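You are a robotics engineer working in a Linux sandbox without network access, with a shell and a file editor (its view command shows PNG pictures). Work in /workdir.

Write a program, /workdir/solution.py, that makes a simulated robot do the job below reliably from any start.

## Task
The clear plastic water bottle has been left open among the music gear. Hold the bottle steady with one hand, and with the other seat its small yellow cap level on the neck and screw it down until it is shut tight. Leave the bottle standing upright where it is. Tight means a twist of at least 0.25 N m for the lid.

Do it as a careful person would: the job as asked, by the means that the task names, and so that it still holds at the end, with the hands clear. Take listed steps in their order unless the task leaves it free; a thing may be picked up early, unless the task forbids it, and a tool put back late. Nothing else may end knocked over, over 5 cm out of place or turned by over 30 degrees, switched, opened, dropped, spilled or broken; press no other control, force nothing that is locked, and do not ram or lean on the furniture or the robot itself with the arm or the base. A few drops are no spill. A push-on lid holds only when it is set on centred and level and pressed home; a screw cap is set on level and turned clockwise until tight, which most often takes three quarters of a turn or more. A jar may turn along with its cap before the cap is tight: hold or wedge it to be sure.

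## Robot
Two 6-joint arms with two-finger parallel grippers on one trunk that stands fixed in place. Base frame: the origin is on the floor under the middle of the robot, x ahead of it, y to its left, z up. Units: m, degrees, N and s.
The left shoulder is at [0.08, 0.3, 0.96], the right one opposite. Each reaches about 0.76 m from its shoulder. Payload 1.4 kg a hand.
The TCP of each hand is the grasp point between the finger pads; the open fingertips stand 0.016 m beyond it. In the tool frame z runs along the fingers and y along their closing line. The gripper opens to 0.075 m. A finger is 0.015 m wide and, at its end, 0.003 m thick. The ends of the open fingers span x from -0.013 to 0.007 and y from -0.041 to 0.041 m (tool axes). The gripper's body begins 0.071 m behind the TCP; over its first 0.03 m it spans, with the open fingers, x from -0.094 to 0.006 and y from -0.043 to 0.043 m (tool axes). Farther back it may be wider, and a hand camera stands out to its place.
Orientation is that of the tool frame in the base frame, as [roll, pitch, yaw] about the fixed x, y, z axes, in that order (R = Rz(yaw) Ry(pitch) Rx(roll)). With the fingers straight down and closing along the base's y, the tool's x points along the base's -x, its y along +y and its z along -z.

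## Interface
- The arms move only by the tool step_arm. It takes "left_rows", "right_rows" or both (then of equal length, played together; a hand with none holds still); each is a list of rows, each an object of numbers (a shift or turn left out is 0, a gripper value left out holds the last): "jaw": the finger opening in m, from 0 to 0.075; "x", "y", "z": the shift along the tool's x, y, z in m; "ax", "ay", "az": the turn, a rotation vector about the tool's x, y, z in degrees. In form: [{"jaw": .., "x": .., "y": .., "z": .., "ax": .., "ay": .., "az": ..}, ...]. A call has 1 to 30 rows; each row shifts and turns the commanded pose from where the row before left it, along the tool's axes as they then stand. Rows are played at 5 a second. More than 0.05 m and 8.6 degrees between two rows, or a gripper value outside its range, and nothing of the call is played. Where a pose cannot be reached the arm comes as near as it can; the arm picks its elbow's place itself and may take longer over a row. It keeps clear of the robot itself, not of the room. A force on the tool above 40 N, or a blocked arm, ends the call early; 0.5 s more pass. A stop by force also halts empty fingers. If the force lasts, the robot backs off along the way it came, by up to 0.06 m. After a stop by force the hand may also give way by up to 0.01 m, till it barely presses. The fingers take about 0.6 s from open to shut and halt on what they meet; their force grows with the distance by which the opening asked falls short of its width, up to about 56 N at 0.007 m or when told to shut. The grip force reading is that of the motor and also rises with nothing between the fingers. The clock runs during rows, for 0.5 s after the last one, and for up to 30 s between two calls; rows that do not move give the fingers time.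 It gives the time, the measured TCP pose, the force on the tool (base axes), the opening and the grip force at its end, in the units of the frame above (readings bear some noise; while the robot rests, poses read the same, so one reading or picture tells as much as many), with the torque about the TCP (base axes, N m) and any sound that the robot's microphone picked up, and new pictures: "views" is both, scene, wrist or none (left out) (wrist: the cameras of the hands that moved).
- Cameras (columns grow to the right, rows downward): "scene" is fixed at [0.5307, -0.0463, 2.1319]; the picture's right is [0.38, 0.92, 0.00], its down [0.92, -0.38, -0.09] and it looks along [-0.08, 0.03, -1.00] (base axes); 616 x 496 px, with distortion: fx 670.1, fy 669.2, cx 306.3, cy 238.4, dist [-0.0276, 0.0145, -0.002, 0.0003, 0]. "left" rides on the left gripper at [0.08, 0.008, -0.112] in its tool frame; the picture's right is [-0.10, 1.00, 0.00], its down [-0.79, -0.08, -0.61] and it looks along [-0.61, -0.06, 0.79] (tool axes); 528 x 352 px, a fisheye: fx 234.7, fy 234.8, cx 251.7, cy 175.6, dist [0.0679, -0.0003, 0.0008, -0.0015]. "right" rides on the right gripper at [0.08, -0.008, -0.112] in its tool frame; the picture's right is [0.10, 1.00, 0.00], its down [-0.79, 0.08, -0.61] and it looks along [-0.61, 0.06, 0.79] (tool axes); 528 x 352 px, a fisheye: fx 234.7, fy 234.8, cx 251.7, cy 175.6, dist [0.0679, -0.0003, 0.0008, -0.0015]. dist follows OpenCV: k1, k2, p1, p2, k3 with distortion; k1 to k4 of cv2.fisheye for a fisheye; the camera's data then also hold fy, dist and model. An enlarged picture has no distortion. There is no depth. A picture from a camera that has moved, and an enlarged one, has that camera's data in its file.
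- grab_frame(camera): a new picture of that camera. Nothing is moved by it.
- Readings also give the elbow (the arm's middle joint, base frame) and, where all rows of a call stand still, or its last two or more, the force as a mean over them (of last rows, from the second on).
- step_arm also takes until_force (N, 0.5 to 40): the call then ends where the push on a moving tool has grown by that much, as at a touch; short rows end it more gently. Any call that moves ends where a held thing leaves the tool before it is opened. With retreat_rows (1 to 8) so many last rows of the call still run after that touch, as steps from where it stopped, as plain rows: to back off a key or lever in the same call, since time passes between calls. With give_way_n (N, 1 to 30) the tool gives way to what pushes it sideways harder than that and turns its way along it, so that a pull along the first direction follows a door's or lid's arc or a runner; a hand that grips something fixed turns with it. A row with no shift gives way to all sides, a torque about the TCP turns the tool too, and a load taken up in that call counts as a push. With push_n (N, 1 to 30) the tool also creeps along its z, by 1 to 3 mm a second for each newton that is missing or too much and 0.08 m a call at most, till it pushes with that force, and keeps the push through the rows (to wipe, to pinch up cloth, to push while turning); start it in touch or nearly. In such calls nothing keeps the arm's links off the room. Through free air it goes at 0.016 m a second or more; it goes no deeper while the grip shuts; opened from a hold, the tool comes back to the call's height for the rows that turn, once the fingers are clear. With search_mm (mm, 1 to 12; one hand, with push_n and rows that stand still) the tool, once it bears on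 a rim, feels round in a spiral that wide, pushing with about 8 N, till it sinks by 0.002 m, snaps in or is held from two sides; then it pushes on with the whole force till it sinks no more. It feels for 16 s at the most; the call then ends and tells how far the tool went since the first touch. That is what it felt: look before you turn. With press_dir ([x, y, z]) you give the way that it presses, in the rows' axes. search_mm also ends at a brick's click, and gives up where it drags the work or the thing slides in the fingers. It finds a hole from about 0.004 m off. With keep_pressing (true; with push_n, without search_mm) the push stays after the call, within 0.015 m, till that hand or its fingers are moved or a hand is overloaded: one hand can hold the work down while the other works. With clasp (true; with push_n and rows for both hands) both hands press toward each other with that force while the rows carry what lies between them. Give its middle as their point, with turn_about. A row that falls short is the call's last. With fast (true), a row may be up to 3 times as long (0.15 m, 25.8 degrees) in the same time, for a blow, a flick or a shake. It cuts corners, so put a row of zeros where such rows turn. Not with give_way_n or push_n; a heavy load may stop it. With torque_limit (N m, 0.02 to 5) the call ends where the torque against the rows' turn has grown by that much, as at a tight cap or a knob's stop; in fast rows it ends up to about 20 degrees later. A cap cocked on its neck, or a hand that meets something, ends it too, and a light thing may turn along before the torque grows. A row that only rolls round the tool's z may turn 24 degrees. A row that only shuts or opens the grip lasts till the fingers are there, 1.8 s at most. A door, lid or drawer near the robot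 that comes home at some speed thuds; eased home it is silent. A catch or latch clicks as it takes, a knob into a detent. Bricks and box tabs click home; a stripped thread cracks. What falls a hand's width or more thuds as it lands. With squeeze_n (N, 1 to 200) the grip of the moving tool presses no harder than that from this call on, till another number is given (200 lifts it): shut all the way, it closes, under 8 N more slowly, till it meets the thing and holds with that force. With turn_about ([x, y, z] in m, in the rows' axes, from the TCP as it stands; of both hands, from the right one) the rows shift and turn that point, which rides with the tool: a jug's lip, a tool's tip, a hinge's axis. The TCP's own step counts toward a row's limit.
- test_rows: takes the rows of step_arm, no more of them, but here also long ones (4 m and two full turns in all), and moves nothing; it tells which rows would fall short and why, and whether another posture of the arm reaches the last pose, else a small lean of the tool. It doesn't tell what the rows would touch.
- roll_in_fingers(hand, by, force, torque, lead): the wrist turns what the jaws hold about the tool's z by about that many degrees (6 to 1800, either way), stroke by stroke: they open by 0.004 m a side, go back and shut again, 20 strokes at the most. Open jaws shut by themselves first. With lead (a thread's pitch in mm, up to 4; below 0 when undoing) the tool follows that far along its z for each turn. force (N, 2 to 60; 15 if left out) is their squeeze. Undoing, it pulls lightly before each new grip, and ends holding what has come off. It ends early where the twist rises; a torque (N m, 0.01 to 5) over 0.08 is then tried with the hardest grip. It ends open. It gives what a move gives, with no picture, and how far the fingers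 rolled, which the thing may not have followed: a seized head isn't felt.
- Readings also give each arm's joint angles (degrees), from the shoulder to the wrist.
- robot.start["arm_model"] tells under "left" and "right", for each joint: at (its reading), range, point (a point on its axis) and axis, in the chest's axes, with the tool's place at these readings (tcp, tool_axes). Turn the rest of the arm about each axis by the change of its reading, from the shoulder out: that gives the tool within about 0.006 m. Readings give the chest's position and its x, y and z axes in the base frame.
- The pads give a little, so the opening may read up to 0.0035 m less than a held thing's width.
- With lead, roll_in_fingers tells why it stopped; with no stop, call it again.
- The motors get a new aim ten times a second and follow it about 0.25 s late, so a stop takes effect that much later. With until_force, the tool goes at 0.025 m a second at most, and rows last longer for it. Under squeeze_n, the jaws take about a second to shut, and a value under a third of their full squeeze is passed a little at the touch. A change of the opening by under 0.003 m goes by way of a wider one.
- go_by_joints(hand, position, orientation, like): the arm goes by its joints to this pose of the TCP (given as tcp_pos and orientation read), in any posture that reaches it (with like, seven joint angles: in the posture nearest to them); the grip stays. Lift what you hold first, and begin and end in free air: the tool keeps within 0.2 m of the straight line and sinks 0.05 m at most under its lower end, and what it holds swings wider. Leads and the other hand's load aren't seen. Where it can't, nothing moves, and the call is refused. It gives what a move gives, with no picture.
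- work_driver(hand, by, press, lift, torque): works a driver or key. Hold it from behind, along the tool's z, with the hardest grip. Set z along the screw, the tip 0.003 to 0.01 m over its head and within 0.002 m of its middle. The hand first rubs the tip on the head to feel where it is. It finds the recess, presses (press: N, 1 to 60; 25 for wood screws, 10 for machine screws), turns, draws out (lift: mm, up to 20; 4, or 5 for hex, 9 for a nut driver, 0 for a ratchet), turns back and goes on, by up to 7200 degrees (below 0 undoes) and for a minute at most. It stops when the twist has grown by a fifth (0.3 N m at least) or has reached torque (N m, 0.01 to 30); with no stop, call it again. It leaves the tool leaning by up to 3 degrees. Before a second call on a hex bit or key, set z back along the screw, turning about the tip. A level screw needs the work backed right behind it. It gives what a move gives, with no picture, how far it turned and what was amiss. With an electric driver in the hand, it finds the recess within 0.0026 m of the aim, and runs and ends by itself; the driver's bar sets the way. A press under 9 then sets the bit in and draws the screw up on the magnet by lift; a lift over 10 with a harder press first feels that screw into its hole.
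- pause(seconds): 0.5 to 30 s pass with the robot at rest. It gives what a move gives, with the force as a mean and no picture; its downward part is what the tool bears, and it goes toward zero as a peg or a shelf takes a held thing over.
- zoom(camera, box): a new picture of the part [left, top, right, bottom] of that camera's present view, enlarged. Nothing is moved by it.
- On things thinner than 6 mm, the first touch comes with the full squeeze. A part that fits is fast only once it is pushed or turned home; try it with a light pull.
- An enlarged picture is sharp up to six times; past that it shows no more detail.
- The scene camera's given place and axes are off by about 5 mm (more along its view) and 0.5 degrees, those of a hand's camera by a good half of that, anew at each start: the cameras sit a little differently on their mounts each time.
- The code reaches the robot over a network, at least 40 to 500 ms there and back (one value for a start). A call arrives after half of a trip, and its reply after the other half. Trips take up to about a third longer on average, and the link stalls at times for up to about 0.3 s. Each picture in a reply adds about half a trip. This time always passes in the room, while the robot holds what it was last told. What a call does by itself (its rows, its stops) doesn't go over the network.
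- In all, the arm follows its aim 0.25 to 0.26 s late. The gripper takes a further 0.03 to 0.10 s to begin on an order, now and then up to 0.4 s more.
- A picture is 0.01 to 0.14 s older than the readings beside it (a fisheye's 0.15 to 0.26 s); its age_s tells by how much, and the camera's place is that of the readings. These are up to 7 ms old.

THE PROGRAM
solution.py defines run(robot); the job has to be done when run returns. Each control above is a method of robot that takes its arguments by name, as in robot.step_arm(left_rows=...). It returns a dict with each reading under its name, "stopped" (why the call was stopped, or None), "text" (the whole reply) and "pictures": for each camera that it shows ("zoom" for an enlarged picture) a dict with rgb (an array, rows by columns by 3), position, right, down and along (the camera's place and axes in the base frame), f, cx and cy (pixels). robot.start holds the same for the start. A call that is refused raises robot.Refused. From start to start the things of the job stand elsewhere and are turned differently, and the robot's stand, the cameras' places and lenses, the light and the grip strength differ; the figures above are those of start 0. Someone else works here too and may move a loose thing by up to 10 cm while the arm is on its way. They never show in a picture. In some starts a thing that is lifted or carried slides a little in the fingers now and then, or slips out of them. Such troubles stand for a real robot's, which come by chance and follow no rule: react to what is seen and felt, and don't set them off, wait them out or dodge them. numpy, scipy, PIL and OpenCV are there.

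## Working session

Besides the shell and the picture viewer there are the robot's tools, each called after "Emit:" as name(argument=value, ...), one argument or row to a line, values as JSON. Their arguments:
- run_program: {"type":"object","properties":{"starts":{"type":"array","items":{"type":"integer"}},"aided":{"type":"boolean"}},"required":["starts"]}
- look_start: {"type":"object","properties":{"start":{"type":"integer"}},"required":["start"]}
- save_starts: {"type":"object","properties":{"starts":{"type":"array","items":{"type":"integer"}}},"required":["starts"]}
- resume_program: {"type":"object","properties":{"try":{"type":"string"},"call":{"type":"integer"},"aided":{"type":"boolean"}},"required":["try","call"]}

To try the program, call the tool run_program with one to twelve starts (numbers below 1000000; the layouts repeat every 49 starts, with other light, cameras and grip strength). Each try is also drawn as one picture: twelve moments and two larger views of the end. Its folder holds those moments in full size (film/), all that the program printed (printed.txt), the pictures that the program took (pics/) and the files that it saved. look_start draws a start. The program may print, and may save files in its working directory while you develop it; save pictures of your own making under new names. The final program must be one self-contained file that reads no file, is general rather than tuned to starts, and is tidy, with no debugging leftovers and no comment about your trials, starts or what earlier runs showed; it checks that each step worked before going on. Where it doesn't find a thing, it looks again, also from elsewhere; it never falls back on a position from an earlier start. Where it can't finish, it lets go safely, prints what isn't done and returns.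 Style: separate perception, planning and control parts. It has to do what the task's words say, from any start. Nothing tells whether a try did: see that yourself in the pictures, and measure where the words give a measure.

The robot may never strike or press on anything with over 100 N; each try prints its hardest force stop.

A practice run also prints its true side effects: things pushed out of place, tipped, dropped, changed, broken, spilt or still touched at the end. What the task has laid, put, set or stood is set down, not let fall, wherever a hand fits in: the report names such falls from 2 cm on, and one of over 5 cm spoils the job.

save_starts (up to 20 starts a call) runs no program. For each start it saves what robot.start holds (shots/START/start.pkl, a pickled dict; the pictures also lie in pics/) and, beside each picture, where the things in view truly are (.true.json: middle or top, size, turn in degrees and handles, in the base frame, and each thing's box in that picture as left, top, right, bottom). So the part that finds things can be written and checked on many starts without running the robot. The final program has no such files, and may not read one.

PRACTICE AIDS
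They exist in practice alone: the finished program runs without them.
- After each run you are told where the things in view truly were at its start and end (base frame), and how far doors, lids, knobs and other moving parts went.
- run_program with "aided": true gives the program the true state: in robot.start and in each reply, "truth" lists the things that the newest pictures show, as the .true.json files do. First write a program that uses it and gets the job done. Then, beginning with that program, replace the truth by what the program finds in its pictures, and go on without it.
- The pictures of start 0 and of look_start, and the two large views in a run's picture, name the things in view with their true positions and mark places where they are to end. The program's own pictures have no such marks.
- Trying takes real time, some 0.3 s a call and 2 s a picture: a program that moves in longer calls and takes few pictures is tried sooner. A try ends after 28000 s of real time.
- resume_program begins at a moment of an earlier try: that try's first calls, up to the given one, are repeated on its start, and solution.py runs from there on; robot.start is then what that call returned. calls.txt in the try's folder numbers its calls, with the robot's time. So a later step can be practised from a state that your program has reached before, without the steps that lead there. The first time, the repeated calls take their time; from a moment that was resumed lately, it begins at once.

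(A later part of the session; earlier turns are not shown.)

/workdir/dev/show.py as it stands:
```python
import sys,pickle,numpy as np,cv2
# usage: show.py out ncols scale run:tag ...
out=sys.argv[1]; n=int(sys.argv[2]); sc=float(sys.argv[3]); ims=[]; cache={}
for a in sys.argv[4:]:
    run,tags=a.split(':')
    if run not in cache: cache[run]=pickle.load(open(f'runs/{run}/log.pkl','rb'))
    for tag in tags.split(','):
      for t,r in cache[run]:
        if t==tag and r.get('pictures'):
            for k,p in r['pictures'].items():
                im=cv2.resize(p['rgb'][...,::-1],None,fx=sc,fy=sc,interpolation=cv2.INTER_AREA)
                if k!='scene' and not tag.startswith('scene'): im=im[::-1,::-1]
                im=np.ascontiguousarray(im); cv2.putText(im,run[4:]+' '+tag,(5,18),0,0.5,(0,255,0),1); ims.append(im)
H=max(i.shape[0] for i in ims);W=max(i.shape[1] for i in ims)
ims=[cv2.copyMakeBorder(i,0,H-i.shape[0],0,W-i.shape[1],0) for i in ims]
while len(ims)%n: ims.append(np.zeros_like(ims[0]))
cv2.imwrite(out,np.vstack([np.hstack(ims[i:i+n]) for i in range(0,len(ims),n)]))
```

Emit:
run_program(
  starts=[1],
  aided=true,
)

```text
start 1: the program ran to its end; ended at 130 s after 110 calls; force stops 0; side effects: water is still touched; water/cap is still touched; picture: runs/011_start1/film.png
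truly, at the start (base frame, m): water bottle middle [0.486, 0.093, 0.856], turned 111.0 degrees; tape play key middle [0.501, 0.354, 0.793], slid to -0.0 (shut 0.0, open 0.002); tape rewind key middle [0.524, 0.332, 0.793], slid to -0.0 (shut 0.0, open 0.002); tape stop key middle [0.547, 0.309, 0.793], slid to -0.0 (shut 0.0, open 0.002); tape recorder lid middle [0.57, 0.401, 0.807], turned to -0.0 degrees (shut 0.0, open 100.0); cassette middle [0.389, 0.474, 0.756], turned -37.0 degrees; tape recorder middle [0.587, 0.417, 0.778], turned -45.0 degrees; cassette middle [0.456, 0.541, 0.756], turned -46.0 degrees; velvet record brush middle [0.665, 0.198, 0.763], turned -35.0 degrees; sponge middle [0.265, 0.576, 0.766]; marker pen middle [0.696, 0.336, 0.759], turned 40.0 degrees; cassette middle [0.523, 0.608, 0.756], turned -55.0 degrees; rechargeable battery middle [0.304, 0.645, 0.757], turned -5.0 degrees; top desk drawers desk drawer middle [0.46, 0.22, 0.504], slid to 0.0 (shut 0.0, open 0.385); lid middle [0.651, -0.014, 0.756], turned -45.0 degrees; rechargeable battery middle [0.324, 0.691, 0.757], turned -35.0 degrees
truly, at the end (base frame, m): water bottle middle [0.488, 0.092, 0.857], turned 112.0 degrees; lid middle [0.49, 0.094, 0.961], turned 100.0 degrees; velvet record brush middle [0.665, 0.198, 0.763], turned -35.0 degrees; tape stop key middle [0.547, 0.309, 0.793], slid to -0.0 (shut 0.0, open 0.002); tape rewind key middle [0.524, 0.332, 0.793], slid to -0.0 (shut 0.0, open 0.002); tape play key middle [0.501, 0.354, 0.793], slid to -0.0 (shut 0.0, open 0.002); tape record key middle [0.479, 0.377, 0.793], slid to -0.0 (shut 0.0, open 0.002); tape recorder lid middle [0.57, 0.401, 0.807], turned to -0.0 degrees (shut 0.0, open 100.0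); marker pen middle [0.696, 0.336, 0.759], turned 40.0 degrees; tape recorder middle [0.587, 0.417, 0.778], turned -45.0 degrees; speed switch middle [0.853, 0.012, 0.806], slid to 0.0 (shut 0.0, open 0.03); cassette middle [0.389, 0.474, 0.756], turned -37.0 degrees; platter middle [0.904, 0.126, 0.807], turned to -0.0 degrees (shut 0.0, open 360.0); record player middle [0.926, 0.092, 0.804], turned -45.0 degrees
truly, parts that move: tape play key slides from 0 (shut) to 2 (open) mm: -0 at the start, -0 to -0 on the way, -0 at the end; tape rewind key slides from 0 (shut) to 2 (open) mm: -0 at the start, -0 to -0 on the way, -0 at the end; tape stop key slides from 0 (shut) to 2 (open) mm: -0 at the start, -0 to -0 on the way, -0 at the end; tape recorder lid turns from 0 (shut) to 100 (open) degrees: -0 at the start, -0 to -0 on the way, -0 at the end; top desk drawers desk drawer slides from 0 (shut) to 385 (open) mm: 0 at the start, 0 to 0 on the way, 0 at the end; record player volume knob turns from -140 (shut) to 140 (open) degrees: -140 at the start, -140 to -140 on the way, -140 at the end; platter turns from 0 (shut) to 360 (open) degrees: -0 at the start, -0 to -0 on the way, -0 at the end; speed switch slides from 0 (shut) to 30 (open) mm: 0 at the start, 0 to 0 on the way, 0 at the end
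r p[488.3 91.8 987.2] e[-1.9 1.7 4.8] r[0.3 -0.6 0.1] F[-6 -4 -2] T[0.04 -0.04 -0.03] g48.4 el49 n2 
turn     r p[486.0 97.7 986.1] e[-2.4 2.8 11.6] r[1.1 -0.6 0.9] F[-8 -9 0] T[0.08 -0.12 0.16] g30.4 el49 n2 
   turn1 sup 0.92 0.98 rel [0.5 0.1 205.7] tilt [-0.2 -1.1] neck [492.9 97.6 959.0] [1.0 -0.9] held [11.8 -3.4 19.1] | true ([0.49, 0.094, 0.962], -106.0, 1) ([0.488, 0.093, 0.857], 112.0, 1)
   back1 sup 0.89 0.99 rel [0.2 1.0 205.5] tilt [-0.5 -0.4] neck [493.0 98.8 960.3] [1.1 -1.9] held [14.6 -2.9 22.7] | true ([0.489, 0.094, 0.962], -107.0, 1) ([0.488, 0.093, 0.857], 112.0, 1)
regrip   r p[490.2 91.1 985.5] e[-2.3 1.2 -6.7] r[-0.8 0.7 0.3] F[-3 -1 -3] T[-0.01 -0.02 -0.03] g48.4 el47 n3 
turn     r p[486.0 97.9 984.6] e[-4.0 2.5 0.2] r[0.6 1.1 0.6] F[4 3 0] T[0.15 0.07 0.09] g30.4 el46 n3 
   turn2 sup 0.90 0.96 rel [0.2 -0.0 205.2] tilt [-0.1 -0.8] neck [492.5 98.2 959.9] [0.4 -1.4] held [10.5 -2.7 17.5] | true ([0.49, 0.094, 0.962], -158.0, 1) ([0.488, 0.093, 0.857], 112.0, 1)
   back2 sup 0.92 0.99 rel [0.4 1.6 204.7] tilt [-0.9 -0.2] neck [493.9 98.1 960.4] [1.2 -2.0] held [14.3 -1.7 20.5] | true ([0.49, 0.094, 0.962], -159.0, 1) ([0.488, 0.093, 0.857], 112.0, 1)
regrip   r p[492.2 91.1 984.2] e[-1.6 2.1 5.1] r[0.0 -0.5 0.0] F[-11 -6 -4] T[0.01 -0.08 -0.07] g48.4 el47 n3 
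turn     r p[489.5 97.4 983.3] e[-3.4 3.7 12.0] r[0.9 -0.8 1.1] F[-7 -7 -0] T[0.12 -0.03 0.10] g30.4 el48 n3 
   turn3 sup 0.87 0.98 rel [1.0 0.3 204.3] tilt [0.2 -0.6] neck [495.8 97.2 959.4] [0.8 -1.2] held [10.3 -3.3 17.9] | true ([0.492, 0.095, 0.961], 150.0, 2) ([0.489, 0.094, 0.857], 113.0, 2)
   back3 sup 0.93 0.99 rel [0.3 1.3 204.2] tilt [-0.8 0.1] neck [494.0 97.0 960.4] [1.5 -1.8] held [13.8 2.0 18.1] | true ([0.49, 0.093, 0.961], 150.0, 1) ([0.487, 0.092, 0.857], 112.0, 1)
regrip   r p[492.6 90.3 984.4] e[-0.0 3.1 -8.1] r[-0.9 0.4 0.3] F[6 4 1] T[-0.05 0.06 0.00] g48.4 el47 n3 
turn     r p[484.2 96.9 982.6] e[-6.2 3.8 -2.1] r[0.2 1.0 2.3] F[-7 -9 1] T[0.38 0.00 0.45] g30.4 el48 n3 
   turn4 sup 0.83 0.90 rel [0.7 0.2 203.8] tilt [0.3 -0.3] neck [491.5 96.6 959.6] [-0.1 -1.1] held [9.4 -3.4 18.2] | true ([0.489, 0.093, 0.961], 100.0, 1) ([0.487, 0.091, 0.857], 112.0, 1)
   back4 sup 0.90 0.95 rel [0.4 1.4 203.4] tilt [-1.1 -0.6] neck [492.9 97.0 960.5] [1.0 -1.6] held [12.6 1.8 18.8] | true ([0.489, 0.093, 0.961], 100.0, 1) ([0.487, 0.091, 0.857], 112.0, 1)
regrip   r p[491.1 91.4 984.2] e[-1.2 2.4 5.5] r[0.1 -0.6 -0.1] F[2 0 2] T[-0.04 0.06 0.01] g48.4 el48 n8
```

```bash
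cd /workdir; head -33 runs/011_start1/printed.txt | cut -c1-230; python3 dev/show.py dev/t.png 4 0.85 011_start1:held,z0.217,down2,turn0,back0,turn2,turn4,back4
```

```text
[-0.3 26.8 79.5 73.5  0.4 -0.3] [-0.3, 26.8, 0.0, 93.2, 59.7, 90.4, -0.3]
cap 0.8977830410003662 [4.4 6.0 9.5]
pre      r p[647.7 -11.8 790.6] e[0.8 -1.7 5.6] r[-0.3 -0.0 0.1] F[-8 -4 2] T[-0.10 -0.02 -0.02] g55.0 el48 n1 
at       r p[647.9 -12.3 778.7] e[1.2 -1.3 4.8] r[0.2 -0.4 -0.2] F[-4 -2 0] T[0.01 -0.03 -0.01] g55.0 el49 n3 
shut     r p[647.5 -11.4 778.6] e[0.8 -0.4 4.7] r[0.3 -0.4 -0.1] F[-5 -2 1] T[-0.03 -0.05 0.05] g30.4 el49 n3 
bot 0.8260846138000488 [-6.6 1.7 -16.6] [3.5 0.3]
prehold  l p[436.7 136.3 829.4] e[-1.4 2.5 -0.6] r[0.3 0.1 -0.1] F[-1 1 3] T[0.04 0.03 -0.04] g74.9 el139 n1 
bot 0.8097761869430542 [-7.5 3.2 -18.5] [4.3 0.0]
prehold  l p[453.6 124.4 828.7] e[-1.2 2.8 0.1] r[0.1 -0.0 0.1] F[-2 2 -2] T[-0.05 -0.14 -0.03] g74.9 el134 n2 
hold     l p[488.0 93.8 829.9] e[-0.2 1.3 3.4] r[-0.1 -0.8 -0.2] F[-2 1 3] T[0.00 -0.05 -0.03] g74.9 el124 n1 
shut     l p[488.0 94.2 828.6] e[-0.2 1.7 2.1] r[-0.0 -0.5 -0.1] F[-2 1 3] T[0.08 0.01 0.05] g60.8 el124 n1 
{'name': 'water bottle', 'centre': [0.486, 0.093, 0.857], 'size': [0.064, 0.064, 0.213], 'yaw': 112.0, 'tilt': 0, 'foot_top_z': [0.75, 0.963]}
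   over sup 0.97 0.98 rel [-0.9 -8.9 227.8] tilt [-1.0 1.9] neck [489.0 100.4 960.4] [0.5 -1.8] held [10.6 -4.0 17.4] | true ([0.486, 0.083, 0.984], -3.0, 2) ([0.486, 0.093, 0.857], 112.0, 0)
z0.222   r p[482.6 94.6 1001.5] e[-0.1 -1.9 3.5] r[-0.1 -0.4 0.1] F[-6 -6 -2] T[0.00 -0.08 0.05] g30.4 el47 n3 
   z0.222 sup 0.96 0.98 rel [-0.5 0.4 222.1] tilt [0.4 0.2] neck [488.9 100.1 960.3] [0.4 -1.8] held [10.5 -4.1 17.3] | true ([0.486, 0.092, 0.978], -3.0, 2) ([0.486, 0.093, 0.857], 112.0, 0)
z0.217   r p[483.1 93.8 997.2] e[-0.1 0.6 -9.2] r[-0.8 1.1 -0.1] F[4 3 1] T[0.01 0.01 0.00] g30.4 el49 n4 
   z0.217 sup 0.93 0.98 rel [-0.8 0.2 216.7] tilt [0.3 0.3] neck [489.7 99.4 961.0] [0.2 -2.0] held [11.0 -3.9 17.5] | true ([0.486, 0.092, 0.973], -3.0, 1) ([0.486, 0.092, 0.857], 112.0, 0)
down     r p[483.3 93.9 994.9] e[0.1 0.7 -6.5] r[-0.6 0.8 -0.1] F[4 3 2] T[-0.05 0.02 -0.02] g30.4 el50 n4 
   down0 sup 0.96 0.96 rel [-0.3 0.7 214.7] tilt [0.1 0.1] neck [490.0 99.3 961.0] [0.0 -2.1] held [10.5 -4.3 17.6] | true ([0.486, 0.092, 0.971], -3.0, 1) ([0.486, 0.092, 0.857], 112.0, 0)
down     r p[483.8 94.0 990.7] e[0.6 0.8 -5.7] r[-0.6 0.8 -0.2] F[4 2 1] T[-0.06 0.09 -0.01] g30.4 el51 n4 
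   down1 sup 0.96 0.98 rel [-0.1 0.5 210.8] tilt [-0.2 0.0] neck [490.2 99.3 960.8] [0.2 -2.0] held [10.5 -4.2 17.5] | true ([0.486, 0.093, 0.967], -3.0, 1) ([0.486, 0.092, 0.857], 112.0, 0)
down     r p[484.4 93.9 987.3] e[1.2 0.7 -4.1] r[-0.7 0.6 -0.2] F[6 4 2] T[-0.10 0.04 -0.01] g30.4 el52 n4 
   down2 sup 0.95 0.99 rel [0.2 1.0 206.7] tilt [-0.8 -0.3] neck [490.3 98.5 961.2] [0.4 -2.1] held [10.8 -4.0 17.6] | true ([0.487, 0.092, 0.963], -3.0, 0) ([0.486, 0.092, 0.857], 112.0, 0)
down     r p[484.4 94.0 987.0] e[1.2 0.8 0.6] r[-0.4 0.4 -0.1] F[5 4 3] T[-0.15 0.15 -0.01] g30.4 el52 n4 
   down3 sup 0.92 0.98 rel [0.3 1.1 206.7] tilt [-1.0 -0.2] neck [490.4 98.5 960.8] [0.4 -2.1] held [11.0 -4.2 17.6] | true ([0.487, 0.093, 0.963], -3.0, 0) ([0.486, 0.093, 0.857], 112.0, 0)
down     r p[484.8 93.9 987.2] e[1.6 0.7 5.8] r[0.1 -0.1 -0.2] F[9 6 5] T[-0.15 0.25 -0.01] g30.4 el54 n4 
   down4 sup 0.91 0.99 rel [0.4 1.4 206.6] tilt [-0.9 -0.1] neck [490.6 98.6 961.1] [0.2 -2.1] held [10.9 -3.8 17.9] | true ([0.487, 0.093, 0.963], -3.0, 0) ([0.486, 0.093, 0.857], 112.0, 0)
turn     r p[482.2 98.4 985.5] e[-0.3 -0.9 3.9] r[0.3 0.2 0.2] F[-0 -2 -0] T[0.17 0.02 0.11] g30.4 el51 n4 
   turn0 sup 0.91 0.90 rel [0.2 -0.1 206.3] tilt [0.2 -0.5] neck [489.5 98.5 960.1] [-0.5 -1.4] held [10.5 -2.9 17.4] | true ([0.487, 0.094, 0.963], -55.0, 1) ([0.487, 0.093, 0.857], 112.0, 0)
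   back0 sup 0.94 0.91 rel [0.3 1.1 206.0] tilt [-0.6 -0.2] neck [491.1 98.1 959.8] [0.5 -1.6] held [14.3 -5.7 19.8] | true ([0.487, 0.093, 0.963], -55.0, 0) ([0.487, 0.093, 0.857], 112.0, 0)
regrip   r p[488.3 91.8 987.2] e[-1.9 1.7 4.8] r[0.3 -0.6 0.1] F[-6 -4 -2] T[0.04 -0.04 -0.03] g48.4 el49 n2 
turn     r p[486.0 97.7 986.1] e[-2.4 2.8 11.6] r[1.1 -0.6 0.9] F[-8 -9 0] T[0.08 -0.12 0.16] g30.4 el49 n2 
   turn1 sup 0.92 0.98 rel [0.5 0.1 205.7] tilt [-0.2 -1.1] neck [492.9 97.6 959.0] [1.0 -0.9] held [11.8 -3.4 19.1] | true ([0.49, 0.094, 0.962], -106.0, 1) ([0.488, 0.093, 0.857], 112.0, 1)
```

View /workdir/dev/t.png

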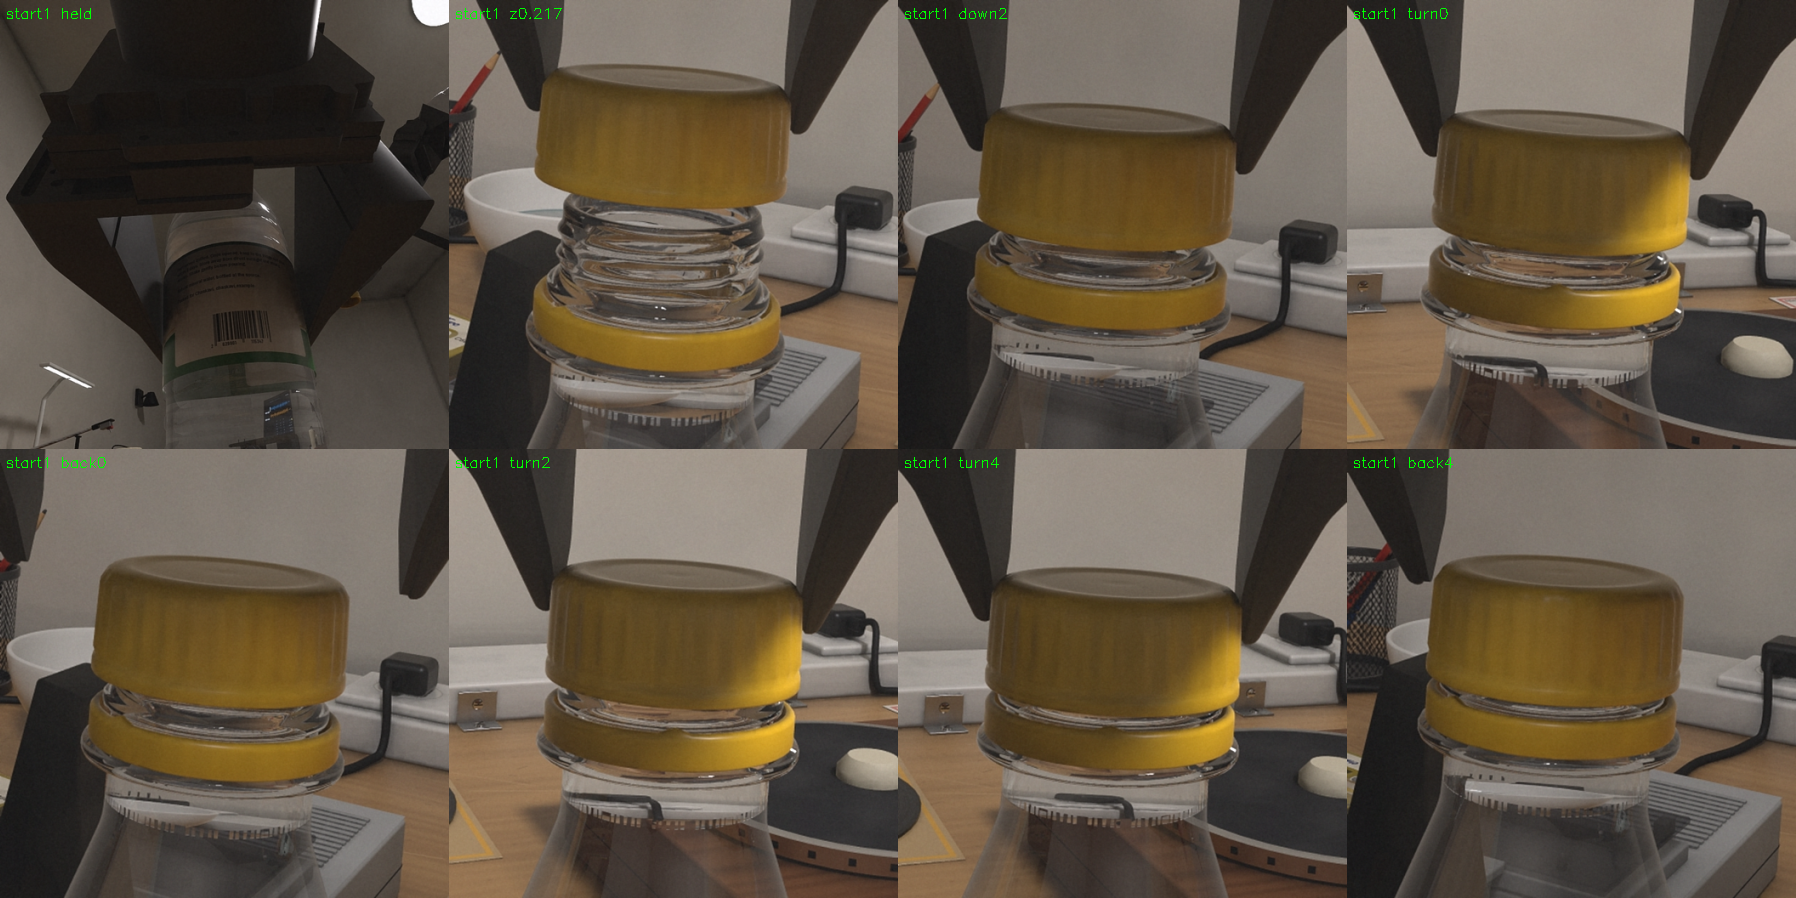

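```bash
cd /workdir && ls && ls src dev runs && cat src/a_head.py src/b_percep.py
```

```text
dev
pics
runs
shots
solution.py
src
start0
dev:
build.sh
dbg.py
e1.py
e2.py
e3.py
e4.py
e5.py
e6.py
e7.py
feat.py
kin.py
last.sh
lib0.py
m1.png
m2.png
mont.py
reach.py
rect.py
show.py
summ.py
t.png
t_fit.py
tile.py

runs:
002_start1
005_start16
006_start16
007_start24
008_start24
008_start3
009_start1
009_start12
009_start14
009_start45
010_start42
011_start1

src:
a_head.py
b_percep.py
c_kin.py
e_ctrl.py
"""Screw the yellow cap onto the water bottle: one hand holds the bottle, the other caps it."""
from dataclasses import dataclass
from functools import cached_property

import cv2
import numpy as np
from scipy import ndimage
from scipy.spatial.transform import Rotation

UP = np.array([0.0, 0.0, 1.0])
HANDS = ("left", "right")

# Sizes in m. Heights on the bottle count from its foot, those on the cap from its open rim.
TABLE_Z = 0.75
BOTTLE_RADIUS = 0.032
LABEL_RADIUS, LABEL_LOW, LABEL_HIGH = 0.0316, 0.0654, 0.114
RING_RADIUS, RING_LOW, RING_HIGH = 0.0155, 0.198, 0.2023
LIP_HEIGHT = 0.213
CAP_RADIUS, CAP_HEIGHT = 0.016, 0.013
CAP_PROFILE = ((0.0156, 0.0), (0.0159, 0.0006), (0.0156, 0.0105), (0.0150, 0.0122), (0.0138, 0.0130))


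# ---------------------------------------------------------------- geometry

def unit(v):
    return v / np.linalg.norm(v, axis=-1, keepdims=True)


def turn(rotvec):
    return Rotation.from_rotvec(rotvec).as_matrix()


def rotvec_of(matrix):
    return Rotation.from_matrix(matrix).as_rotvec()


def turn_between(a, b):
    """The shortest turn that takes direction a to direction b."""
    axis = np.cross(a, b)
    size = np.linalg.norm(axis)
    return np.eye(3) if size < 1e-9 else turn(axis / size * np.arctan2(size, a @ b))


def angle_between(a, b):
    return np.degrees(np.arctan2(np.linalg.norm(np.cross(a, b)), a @ b))


def heading(azimuth):
    return np.array([np.cos(np.radians(azimuth)), np.sin(np.radians(azimuth)), 0.0])


def azimuth_of(v):
    return np.degrees(np.arctan2(v[1], v[0]))


def tool_axes(azimuth, lean):
    """Tool axes with a level closing line and the fingers leaning from the plumb line toward the azimuth."""
    z = np.sin(np.radians(lean)) * heading(azimuth) - np.cos(np.radians(lean)) * UP
    y = heading(azimuth + 90)
    return np.column_stack([np.cross(y, z), y, z])


@dataclass
class Pose:
    """A place and a set of axes."""
    p: np.ndarray
    R: np.ndarray

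    def __matmul__(self, other):
        return Pose(self.point(other.p), self.R @ other.R)

    def point(self, local):
        return self.p + np.asarray(local) @ self.R.T

    def inverse(self):
        return Pose(-self.R.T @ self.p, self.R.T)

    def moved(self, shift):
        return Pose(self.p + shift, self.R)

    def toward(self, other, share):
        return Pose(self.p + share * (other.p - self.p), turn(share * rotvec_of(other.R @ self.R.T)) @ self.R)

    def gap_to(self, other):
        """Distance in m and angle in degrees."""
        return np.linalg.norm(other.p - self.p), np.degrees(np.linalg.norm(rotvec_of(other.R @ self.R.T)))

    @property
    def axis(self):
        return self.R[:, 2]


def upright(place, axis=UP):
    """The pose of a round thing with this foot and axis."""
    return Pose(np.array(place, float), turn_between(UP, axis))


# ---------------------------------------------------------------- perception: pictures

class View:
    """A picture with its camera."""

    def __init__(self, picture, offset=0.0):
        self.rgb = picture["rgb"].astype(np.float32)
        self.eye = np.array(picture["position"], float) + offset
        self.axes = np.array([picture["right"], picture["down"], picture["along"]], float)
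        self.focal = np.array([picture["f"], picture.get("fy", picture["f"])])
        self.middle = np.array([picture["cx"], picture["cy"]])
        self.dist = picture.get("dist")
        self.fisheye = picture.get("model") == "fisheye"
        self.size = np.array(self.rgb.shape[1::-1])

    def project(self, points):
        x, y, z = np.moveaxis((np.asarray(points) - self.eye) @ self.axes.T, -1, 0)
        if self.fisheye:
            r = np.maximum(np.hypot(x, y), 1e-9)
            t = np.minimum(np.arctan2(r, z), 1.5)
            gain = t * np.polyval([*self.dist[::-1], 1.0], t * t) / r
            x, y = x * gain, y * gain
        else:
            x, y = x / np.maximum(z, 1e-3), y / np.maximum(z, 1e-3)
            if self.dist is not None:
                k1, k2, p1, p2, k3 = self.dist
                r2 = np.minimum(x * x + y * y, 3.0)
                gain = np.polyval([k3, k2, k1, 1.0], r2)
                x, y = (x * gain + 2 * p1 * x * y + p2 * (r2 + 2 * x * x),
                        y * gain + 2 * p2 * x * y + p1 * (r2 + 2 * y * y))
        return np.stack([x, y], -1) * self.focal + self.middle

    def shows(self, pixels, border=2):
        return np.all((pixels >= border) & (pixels <= self.size - 1 - border), axis=-1)

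    def scale(self, point):
        """Pixels per metre across the line of sight at this point."""
        across = unit(np.cross(point - self.eye, self.axes[1]))
        return np.linalg.norm(self.project(point + 1e-3 * across) - self.project(point)) / 1e-3

    @cached_property
    def smooth(self):
        return cv2.GaussianBlur(self.rgb, (0, 0), 1.0 if self.dist is None else 0.6)

    @cached_property
    def hues(self):
        """How yellow, how green and how bright each pixel is, on a logarithmic scale."""
        red, green, blue = np.moveaxis(np.log(self.smooth + 4.0), -1, 0)
        bright = np.log(self.smooth.mean(axis=2) + 6.0)
        return np.dstack([1.5 * green - blue - 0.5 * red, green - red, bright])


def sample(image, pixels):
    """Values of an image between its pixels; the pixels come as rows by columns by 2."""
    pixels = np.asarray(pixels, np.float32)
    return cv2.remap(image, pixels[..., 0], pixels[..., 1], cv2.INTER_LINEAR, borderMode=cv2.BORDER_REPLICATE)


# ---------------------------------------------------------------- perception: outlines of the things

# How much an edge is told by the end of yellow, by the end of green and by any step in brightness.
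YELLOW, GREEN, SHADE, YELLOW_OR_SHADE = (3.3, 0.0, 0.0), (0.0, 6.0, 0.0), (0.0, 0.0, 2.0), (1.2, 0.0, 2.0)


@dataclass
class Edge:
    """Points of an outline in its thing's frame, with their outward normals in the picture."""
    points: np.ndarray
    normals: np.ndarray
    colour: tuple
    width: float


def arc(view, pose, radius, height, half_angle, count):
    """Points on a circle round the thing's axis, centred on the side that faces the camera."""
    eye = pose.inverse().point(view.eye)
    angles = np.arctan2(eye[1], eye[0]) + np.radians(np.linspace(-half_angle, half_angle, count))
    return np.column_stack([radius * np.cos(angles), radius * np.sin(angles), np.full(count, height)])


def edge_along(view, pose, points, outward, colour, width):
    pixels = view.project(pose.point(points))
    normals = unit(np.gradient(pixels, axis=0)[:, ::-1] * [1, -1])
    side = np.sum(normals * (view.project(pose.point(points + 1e-3 * outward)) - pixels))
    return Edge(points, normals * np.sign(side), colour, width)


def silhouette(view, pose, profile, count, colour, width):
    """The outline of a convex thing that is given by the radii and heights of its profile."""
    points = np.vstack([arc(view, pose, r, h, 178, 90) for r, h in profile])
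    pixels = view.project(pose.point(points))
    hull = cv2.convexHull(pixels.astype(np.float32), returnPoints=False)[:, 0]
    hull = np.append(hull, hull[0])
    run = np.append(0, np.cumsum(np.linalg.norm(np.diff(pixels[hull], axis=0), axis=1)))
    stations = (np.arange(count) + 0.5) * run[-1] / count

    def at(values, where):
        return np.column_stack([np.interp(where % run[-1], run, column) for column in values[hull].T])

    step = 0.004 * run[-1]
    normals = unit(at(pixels, stations + step) - at(pixels, stations - step))[:, ::-1] * [1, -1]
    side = np.sum(normals * (at(pixels, stations) - pixels.mean(axis=0)))
    return Edge(at(points, stations), normals * np.sign(side), colour, width)


def cap_outline(view, pose):
    return [silhouette(view, pose, CAP_PROFILE, 120, YELLOW, 0.003)]


def held_cap_outline(view, pose):
    """Between the fingers, the cap's top and flanks mirror their surroundings and lose their colour."""
    return [silhouette(view, pose, CAP_PROFILE, 140, YELLOW_OR_SHADE, 0.0012)]


def ring_outline(view, pose):
    """The yellow ring below the bottle's thread, seen from above or from the side."""
    whole = silhouette(view, pose, ((RING_RADIUS, RING_LOW), (RING_RADIUS, RING_HIGH - 0.0003)), 130, YELLOW, 0.0015)
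    sight = unit(pose.inverse().point(view.eye) - RING_HIGH * UP)
    if sight[2] > 0.8:
        return [whole]
    facing = whole.points[:, :2] @ unit(sight[:2]) / RING_RADIUS
    clear = (facing > -0.35) & ((whole.points[:, 2] < RING_HIGH - 0.0005) | (facing < 0.1))
    top = arc(view, pose, RING_RADIUS - 0.0006 * (sight[2] > 0), RING_HIGH, 60, 24)
    return [Edge(whole.points[clear], whole.normals[clear], YELLOW, 0.0015),
            edge_along(view, pose, top, UP, YELLOW, 0.0015)]


def bottle_outline(view, pose):
    """The label's green borders and the ring, seen from the side at the label's height."""
    def border(radius, height, half_angle, count, outward, colour):
        return edge_along(view, pose, arc(view, pose, radius, height, half_angle, count), outward, colour, 0.0014)

    edges = [border(LABEL_RADIUS, LABEL_HIGH, 72, 36, UP, GREEN),
             border(LABEL_RADIUS, LABEL_LOW, 72, 36, -UP, GREEN),
             border(RING_RADIUS, RING_HIGH, 80, 36, UP, YELLOW)]
    reach = np.linalg.norm(pose.inverse().point(view.eye)[:2])
    for flank in arc(view, pose, LABEL_RADIUS, 0.0, np.degrees(np.arccos(min(LABEL_RADIUS / reach, 1.0))), 2):
        line = flank + np.outer(np.linspace(LABEL_LOW + 0.001, LABEL_HIGH - 0.001, 24), UP)
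        edges.append(edge_along(view, pose, line, unit(flank), SHADE, 0.0014))
    return edges


# ---------------------------------------------------------------- perception: fitting an outline

@dataclass
class Fit:
    pose: Pose
    support: float


def contrast(view, edge, pixels, normals, step):
    """How clearly the edge's colour ends at each pixel, as a share of a clear edge."""
    drop = sample(view.hues, pixels - step * normals) - sample(view.hues, pixels + step * normals)
    drop[..., 2] = np.abs(drop[..., 2])
    return drop @ np.array(edge.colour, np.float32)


def slide(view, outline, pose, pivot, reach):
    """Try the outline at places across the line of sight; return the best score and its pose."""
    centre = pose.point(pivot)
    sight = unit(centre - view.eye)
    across = unit(np.cross(sight, view.axes[1]))
    edges = outline(view, pose)
    pitch = 0.7 * min(edge.width for edge in edges)
    steps = np.arange(-reach, reach + pitch, pitch)
    shifts = np.stack(np.meshgrid(steps, steps), -1).reshape(-1, 2) @ np.array([across, np.cross(sight, across)])
    scores = 0.0
    for edge in edges:
        pixels = view.project(pose.point(edge.points[::3]) + shifts[:, None])
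        clear = contrast(view, edge, pixels, edge.normals[::3], 0.6 * edge.width * view.scale(centre))
        scores = scores + (np.tanh(clear) * view.shows(pixels)).sum(axis=1)
    return scores.max(), pose.moved(shifts[scores.argmax()])


def find_edges(view, edge, pixels, reach, fine):
    """Where the edge lies along each normal, in pixels, and how clear it is."""
    steps = np.arange(-reach, reach + 0.25, 0.5)
    line = pixels[:, None] + steps[None, :, None] * edge.normals[:, None]
    normals = edge.normals[:, None]
    clear = contrast(view, edge, line, normals, 2.0 if view.dist is None else 1.0)
    response = np.maximum(clear, 0)
    if fine:
        change = np.linalg.norm(sample(view.smooth, line - normals) - sample(view.smooth, line + normals), axis=-1)
        response = change * np.minimum(response, 0.3)
    response = ndimage.gaussian_filter1d(response, 1.0, axis=1)
    peak = np.clip((response * np.exp(-0.4 * (steps / reach) ** 2)).argmax(axis=1), 1, len(steps) - 2)
    rows = np.arange(len(peak))
    low, mid, high = (response[rows, peak + k] for k in (-1, 0, 1))
    offset = steps[peak] + 0.5 * np.clip((high - low) / np.maximum(2 * (2 * mid - low - high), 1e-9), -1, 1)
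    return offset, np.clip(clear[rows, peak] * 2.0, 0, 1) * view.shows(pixels, 4)


def nudged(pose, pivot, step):
    """The pose shifted by step[:3] and tilted about its pivot by step[3:]."""
    R = pose.R @ turn([step[3], step[4], 0.0])
    return Pose(pose.point(pivot) + step[:3] - R @ pivot, R)


def refine(view, outline, pose, pivot, spread, tilt, prior=None):
    """Pull the outline onto the picture's edges, holding it near the prior by spread (m) and tilt (degrees)."""
    prior = pose if prior is None else prior
    stiffness = 1.0 / np.append(np.broadcast_to(spread, 3), np.radians([tilt, tilt]))
    scale = view.scale(pose.point(pivot))
    least = 3.0 if view.dist is None else 2.0
    for stage, reach in enumerate((0.002, 0.0015, 0.001, 0.0006, 0.0004, 0.0003, 0.0003)):
        reach = max(reach * scale, least)
        edges = outline(view, pose)
        points = np.vstack([edge.points for edge in edges])
        normals = np.vstack([edge.normals for edge in edges])
        pixels = view.project(pose.point(points))
        found = [find_edges(view, edge, view.project(pose.point(edge.points)), reach, stage > 3) for edge in edges]
        offsets, clear = (np.concatenate(part) for part in zip(*found))
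        slopes = np.column_stack([np.sum((view.project(nudged(pose, pivot, 1e-4 * d).point(points)) - pixels) * normals, 1)
                                  for d in np.eye(5)]) / 1e-4
        back = np.append(prior.point(pivot) - pose.point(pivot), (pose.R.T @ np.cross(pose.axis, prior.axis))[:2])
        step = np.zeros(5)
        for width in np.geomspace(reach, max(reach / 4, 0.7), 5):
            weights = clear / (1 + ((offsets - slopes @ step) / width) ** 2) ** 2 / (2 * width) ** 2
            step = np.linalg.solve(slopes.T @ (weights[:, None] * slopes) + np.diag(stiffness ** 2),
                                   slopes.T @ (weights * offsets) + stiffness ** 2 * back)
        pose = nudged(pose, pivot, step)
    return Fit(pose, float(np.mean(clear * (np.abs(offsets - slopes @ step) < max(0.00025 * scale, 1.2)))))


def fit_outline(view, outline, prior, height, reach, depth, tilt):
    """Find a thing within reach (m) across the view, depth (m) along it and tilt (degrees) of its prior pose."""
    pivot = height * UP
    sight = unit(prior.point(pivot) - view.eye)
    depths = np.linspace(-depth, depth, 2 * int(np.ceil(depth / 0.006)) + 1)
    tilts = [(0, 0)] if tilt < 2 else [(0, 0), *(np.radians(0.6 * tilt) * heading(a)[:2] for a in range(0, 360, 60))]
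    trials = [slide(view, outline, nudged(prior, pivot, np.append(d * sight, t)), pivot, reach)
              for d in depths for t in tilts]
    trials.sort(key=lambda trial: -trial[0])
    fits = [refine(view, outline, pose, pivot, max(reach, depth), tilt, prior) for _, pose in trials[:6]]
    return max(fits, key=lambda fit: fit.support)
```

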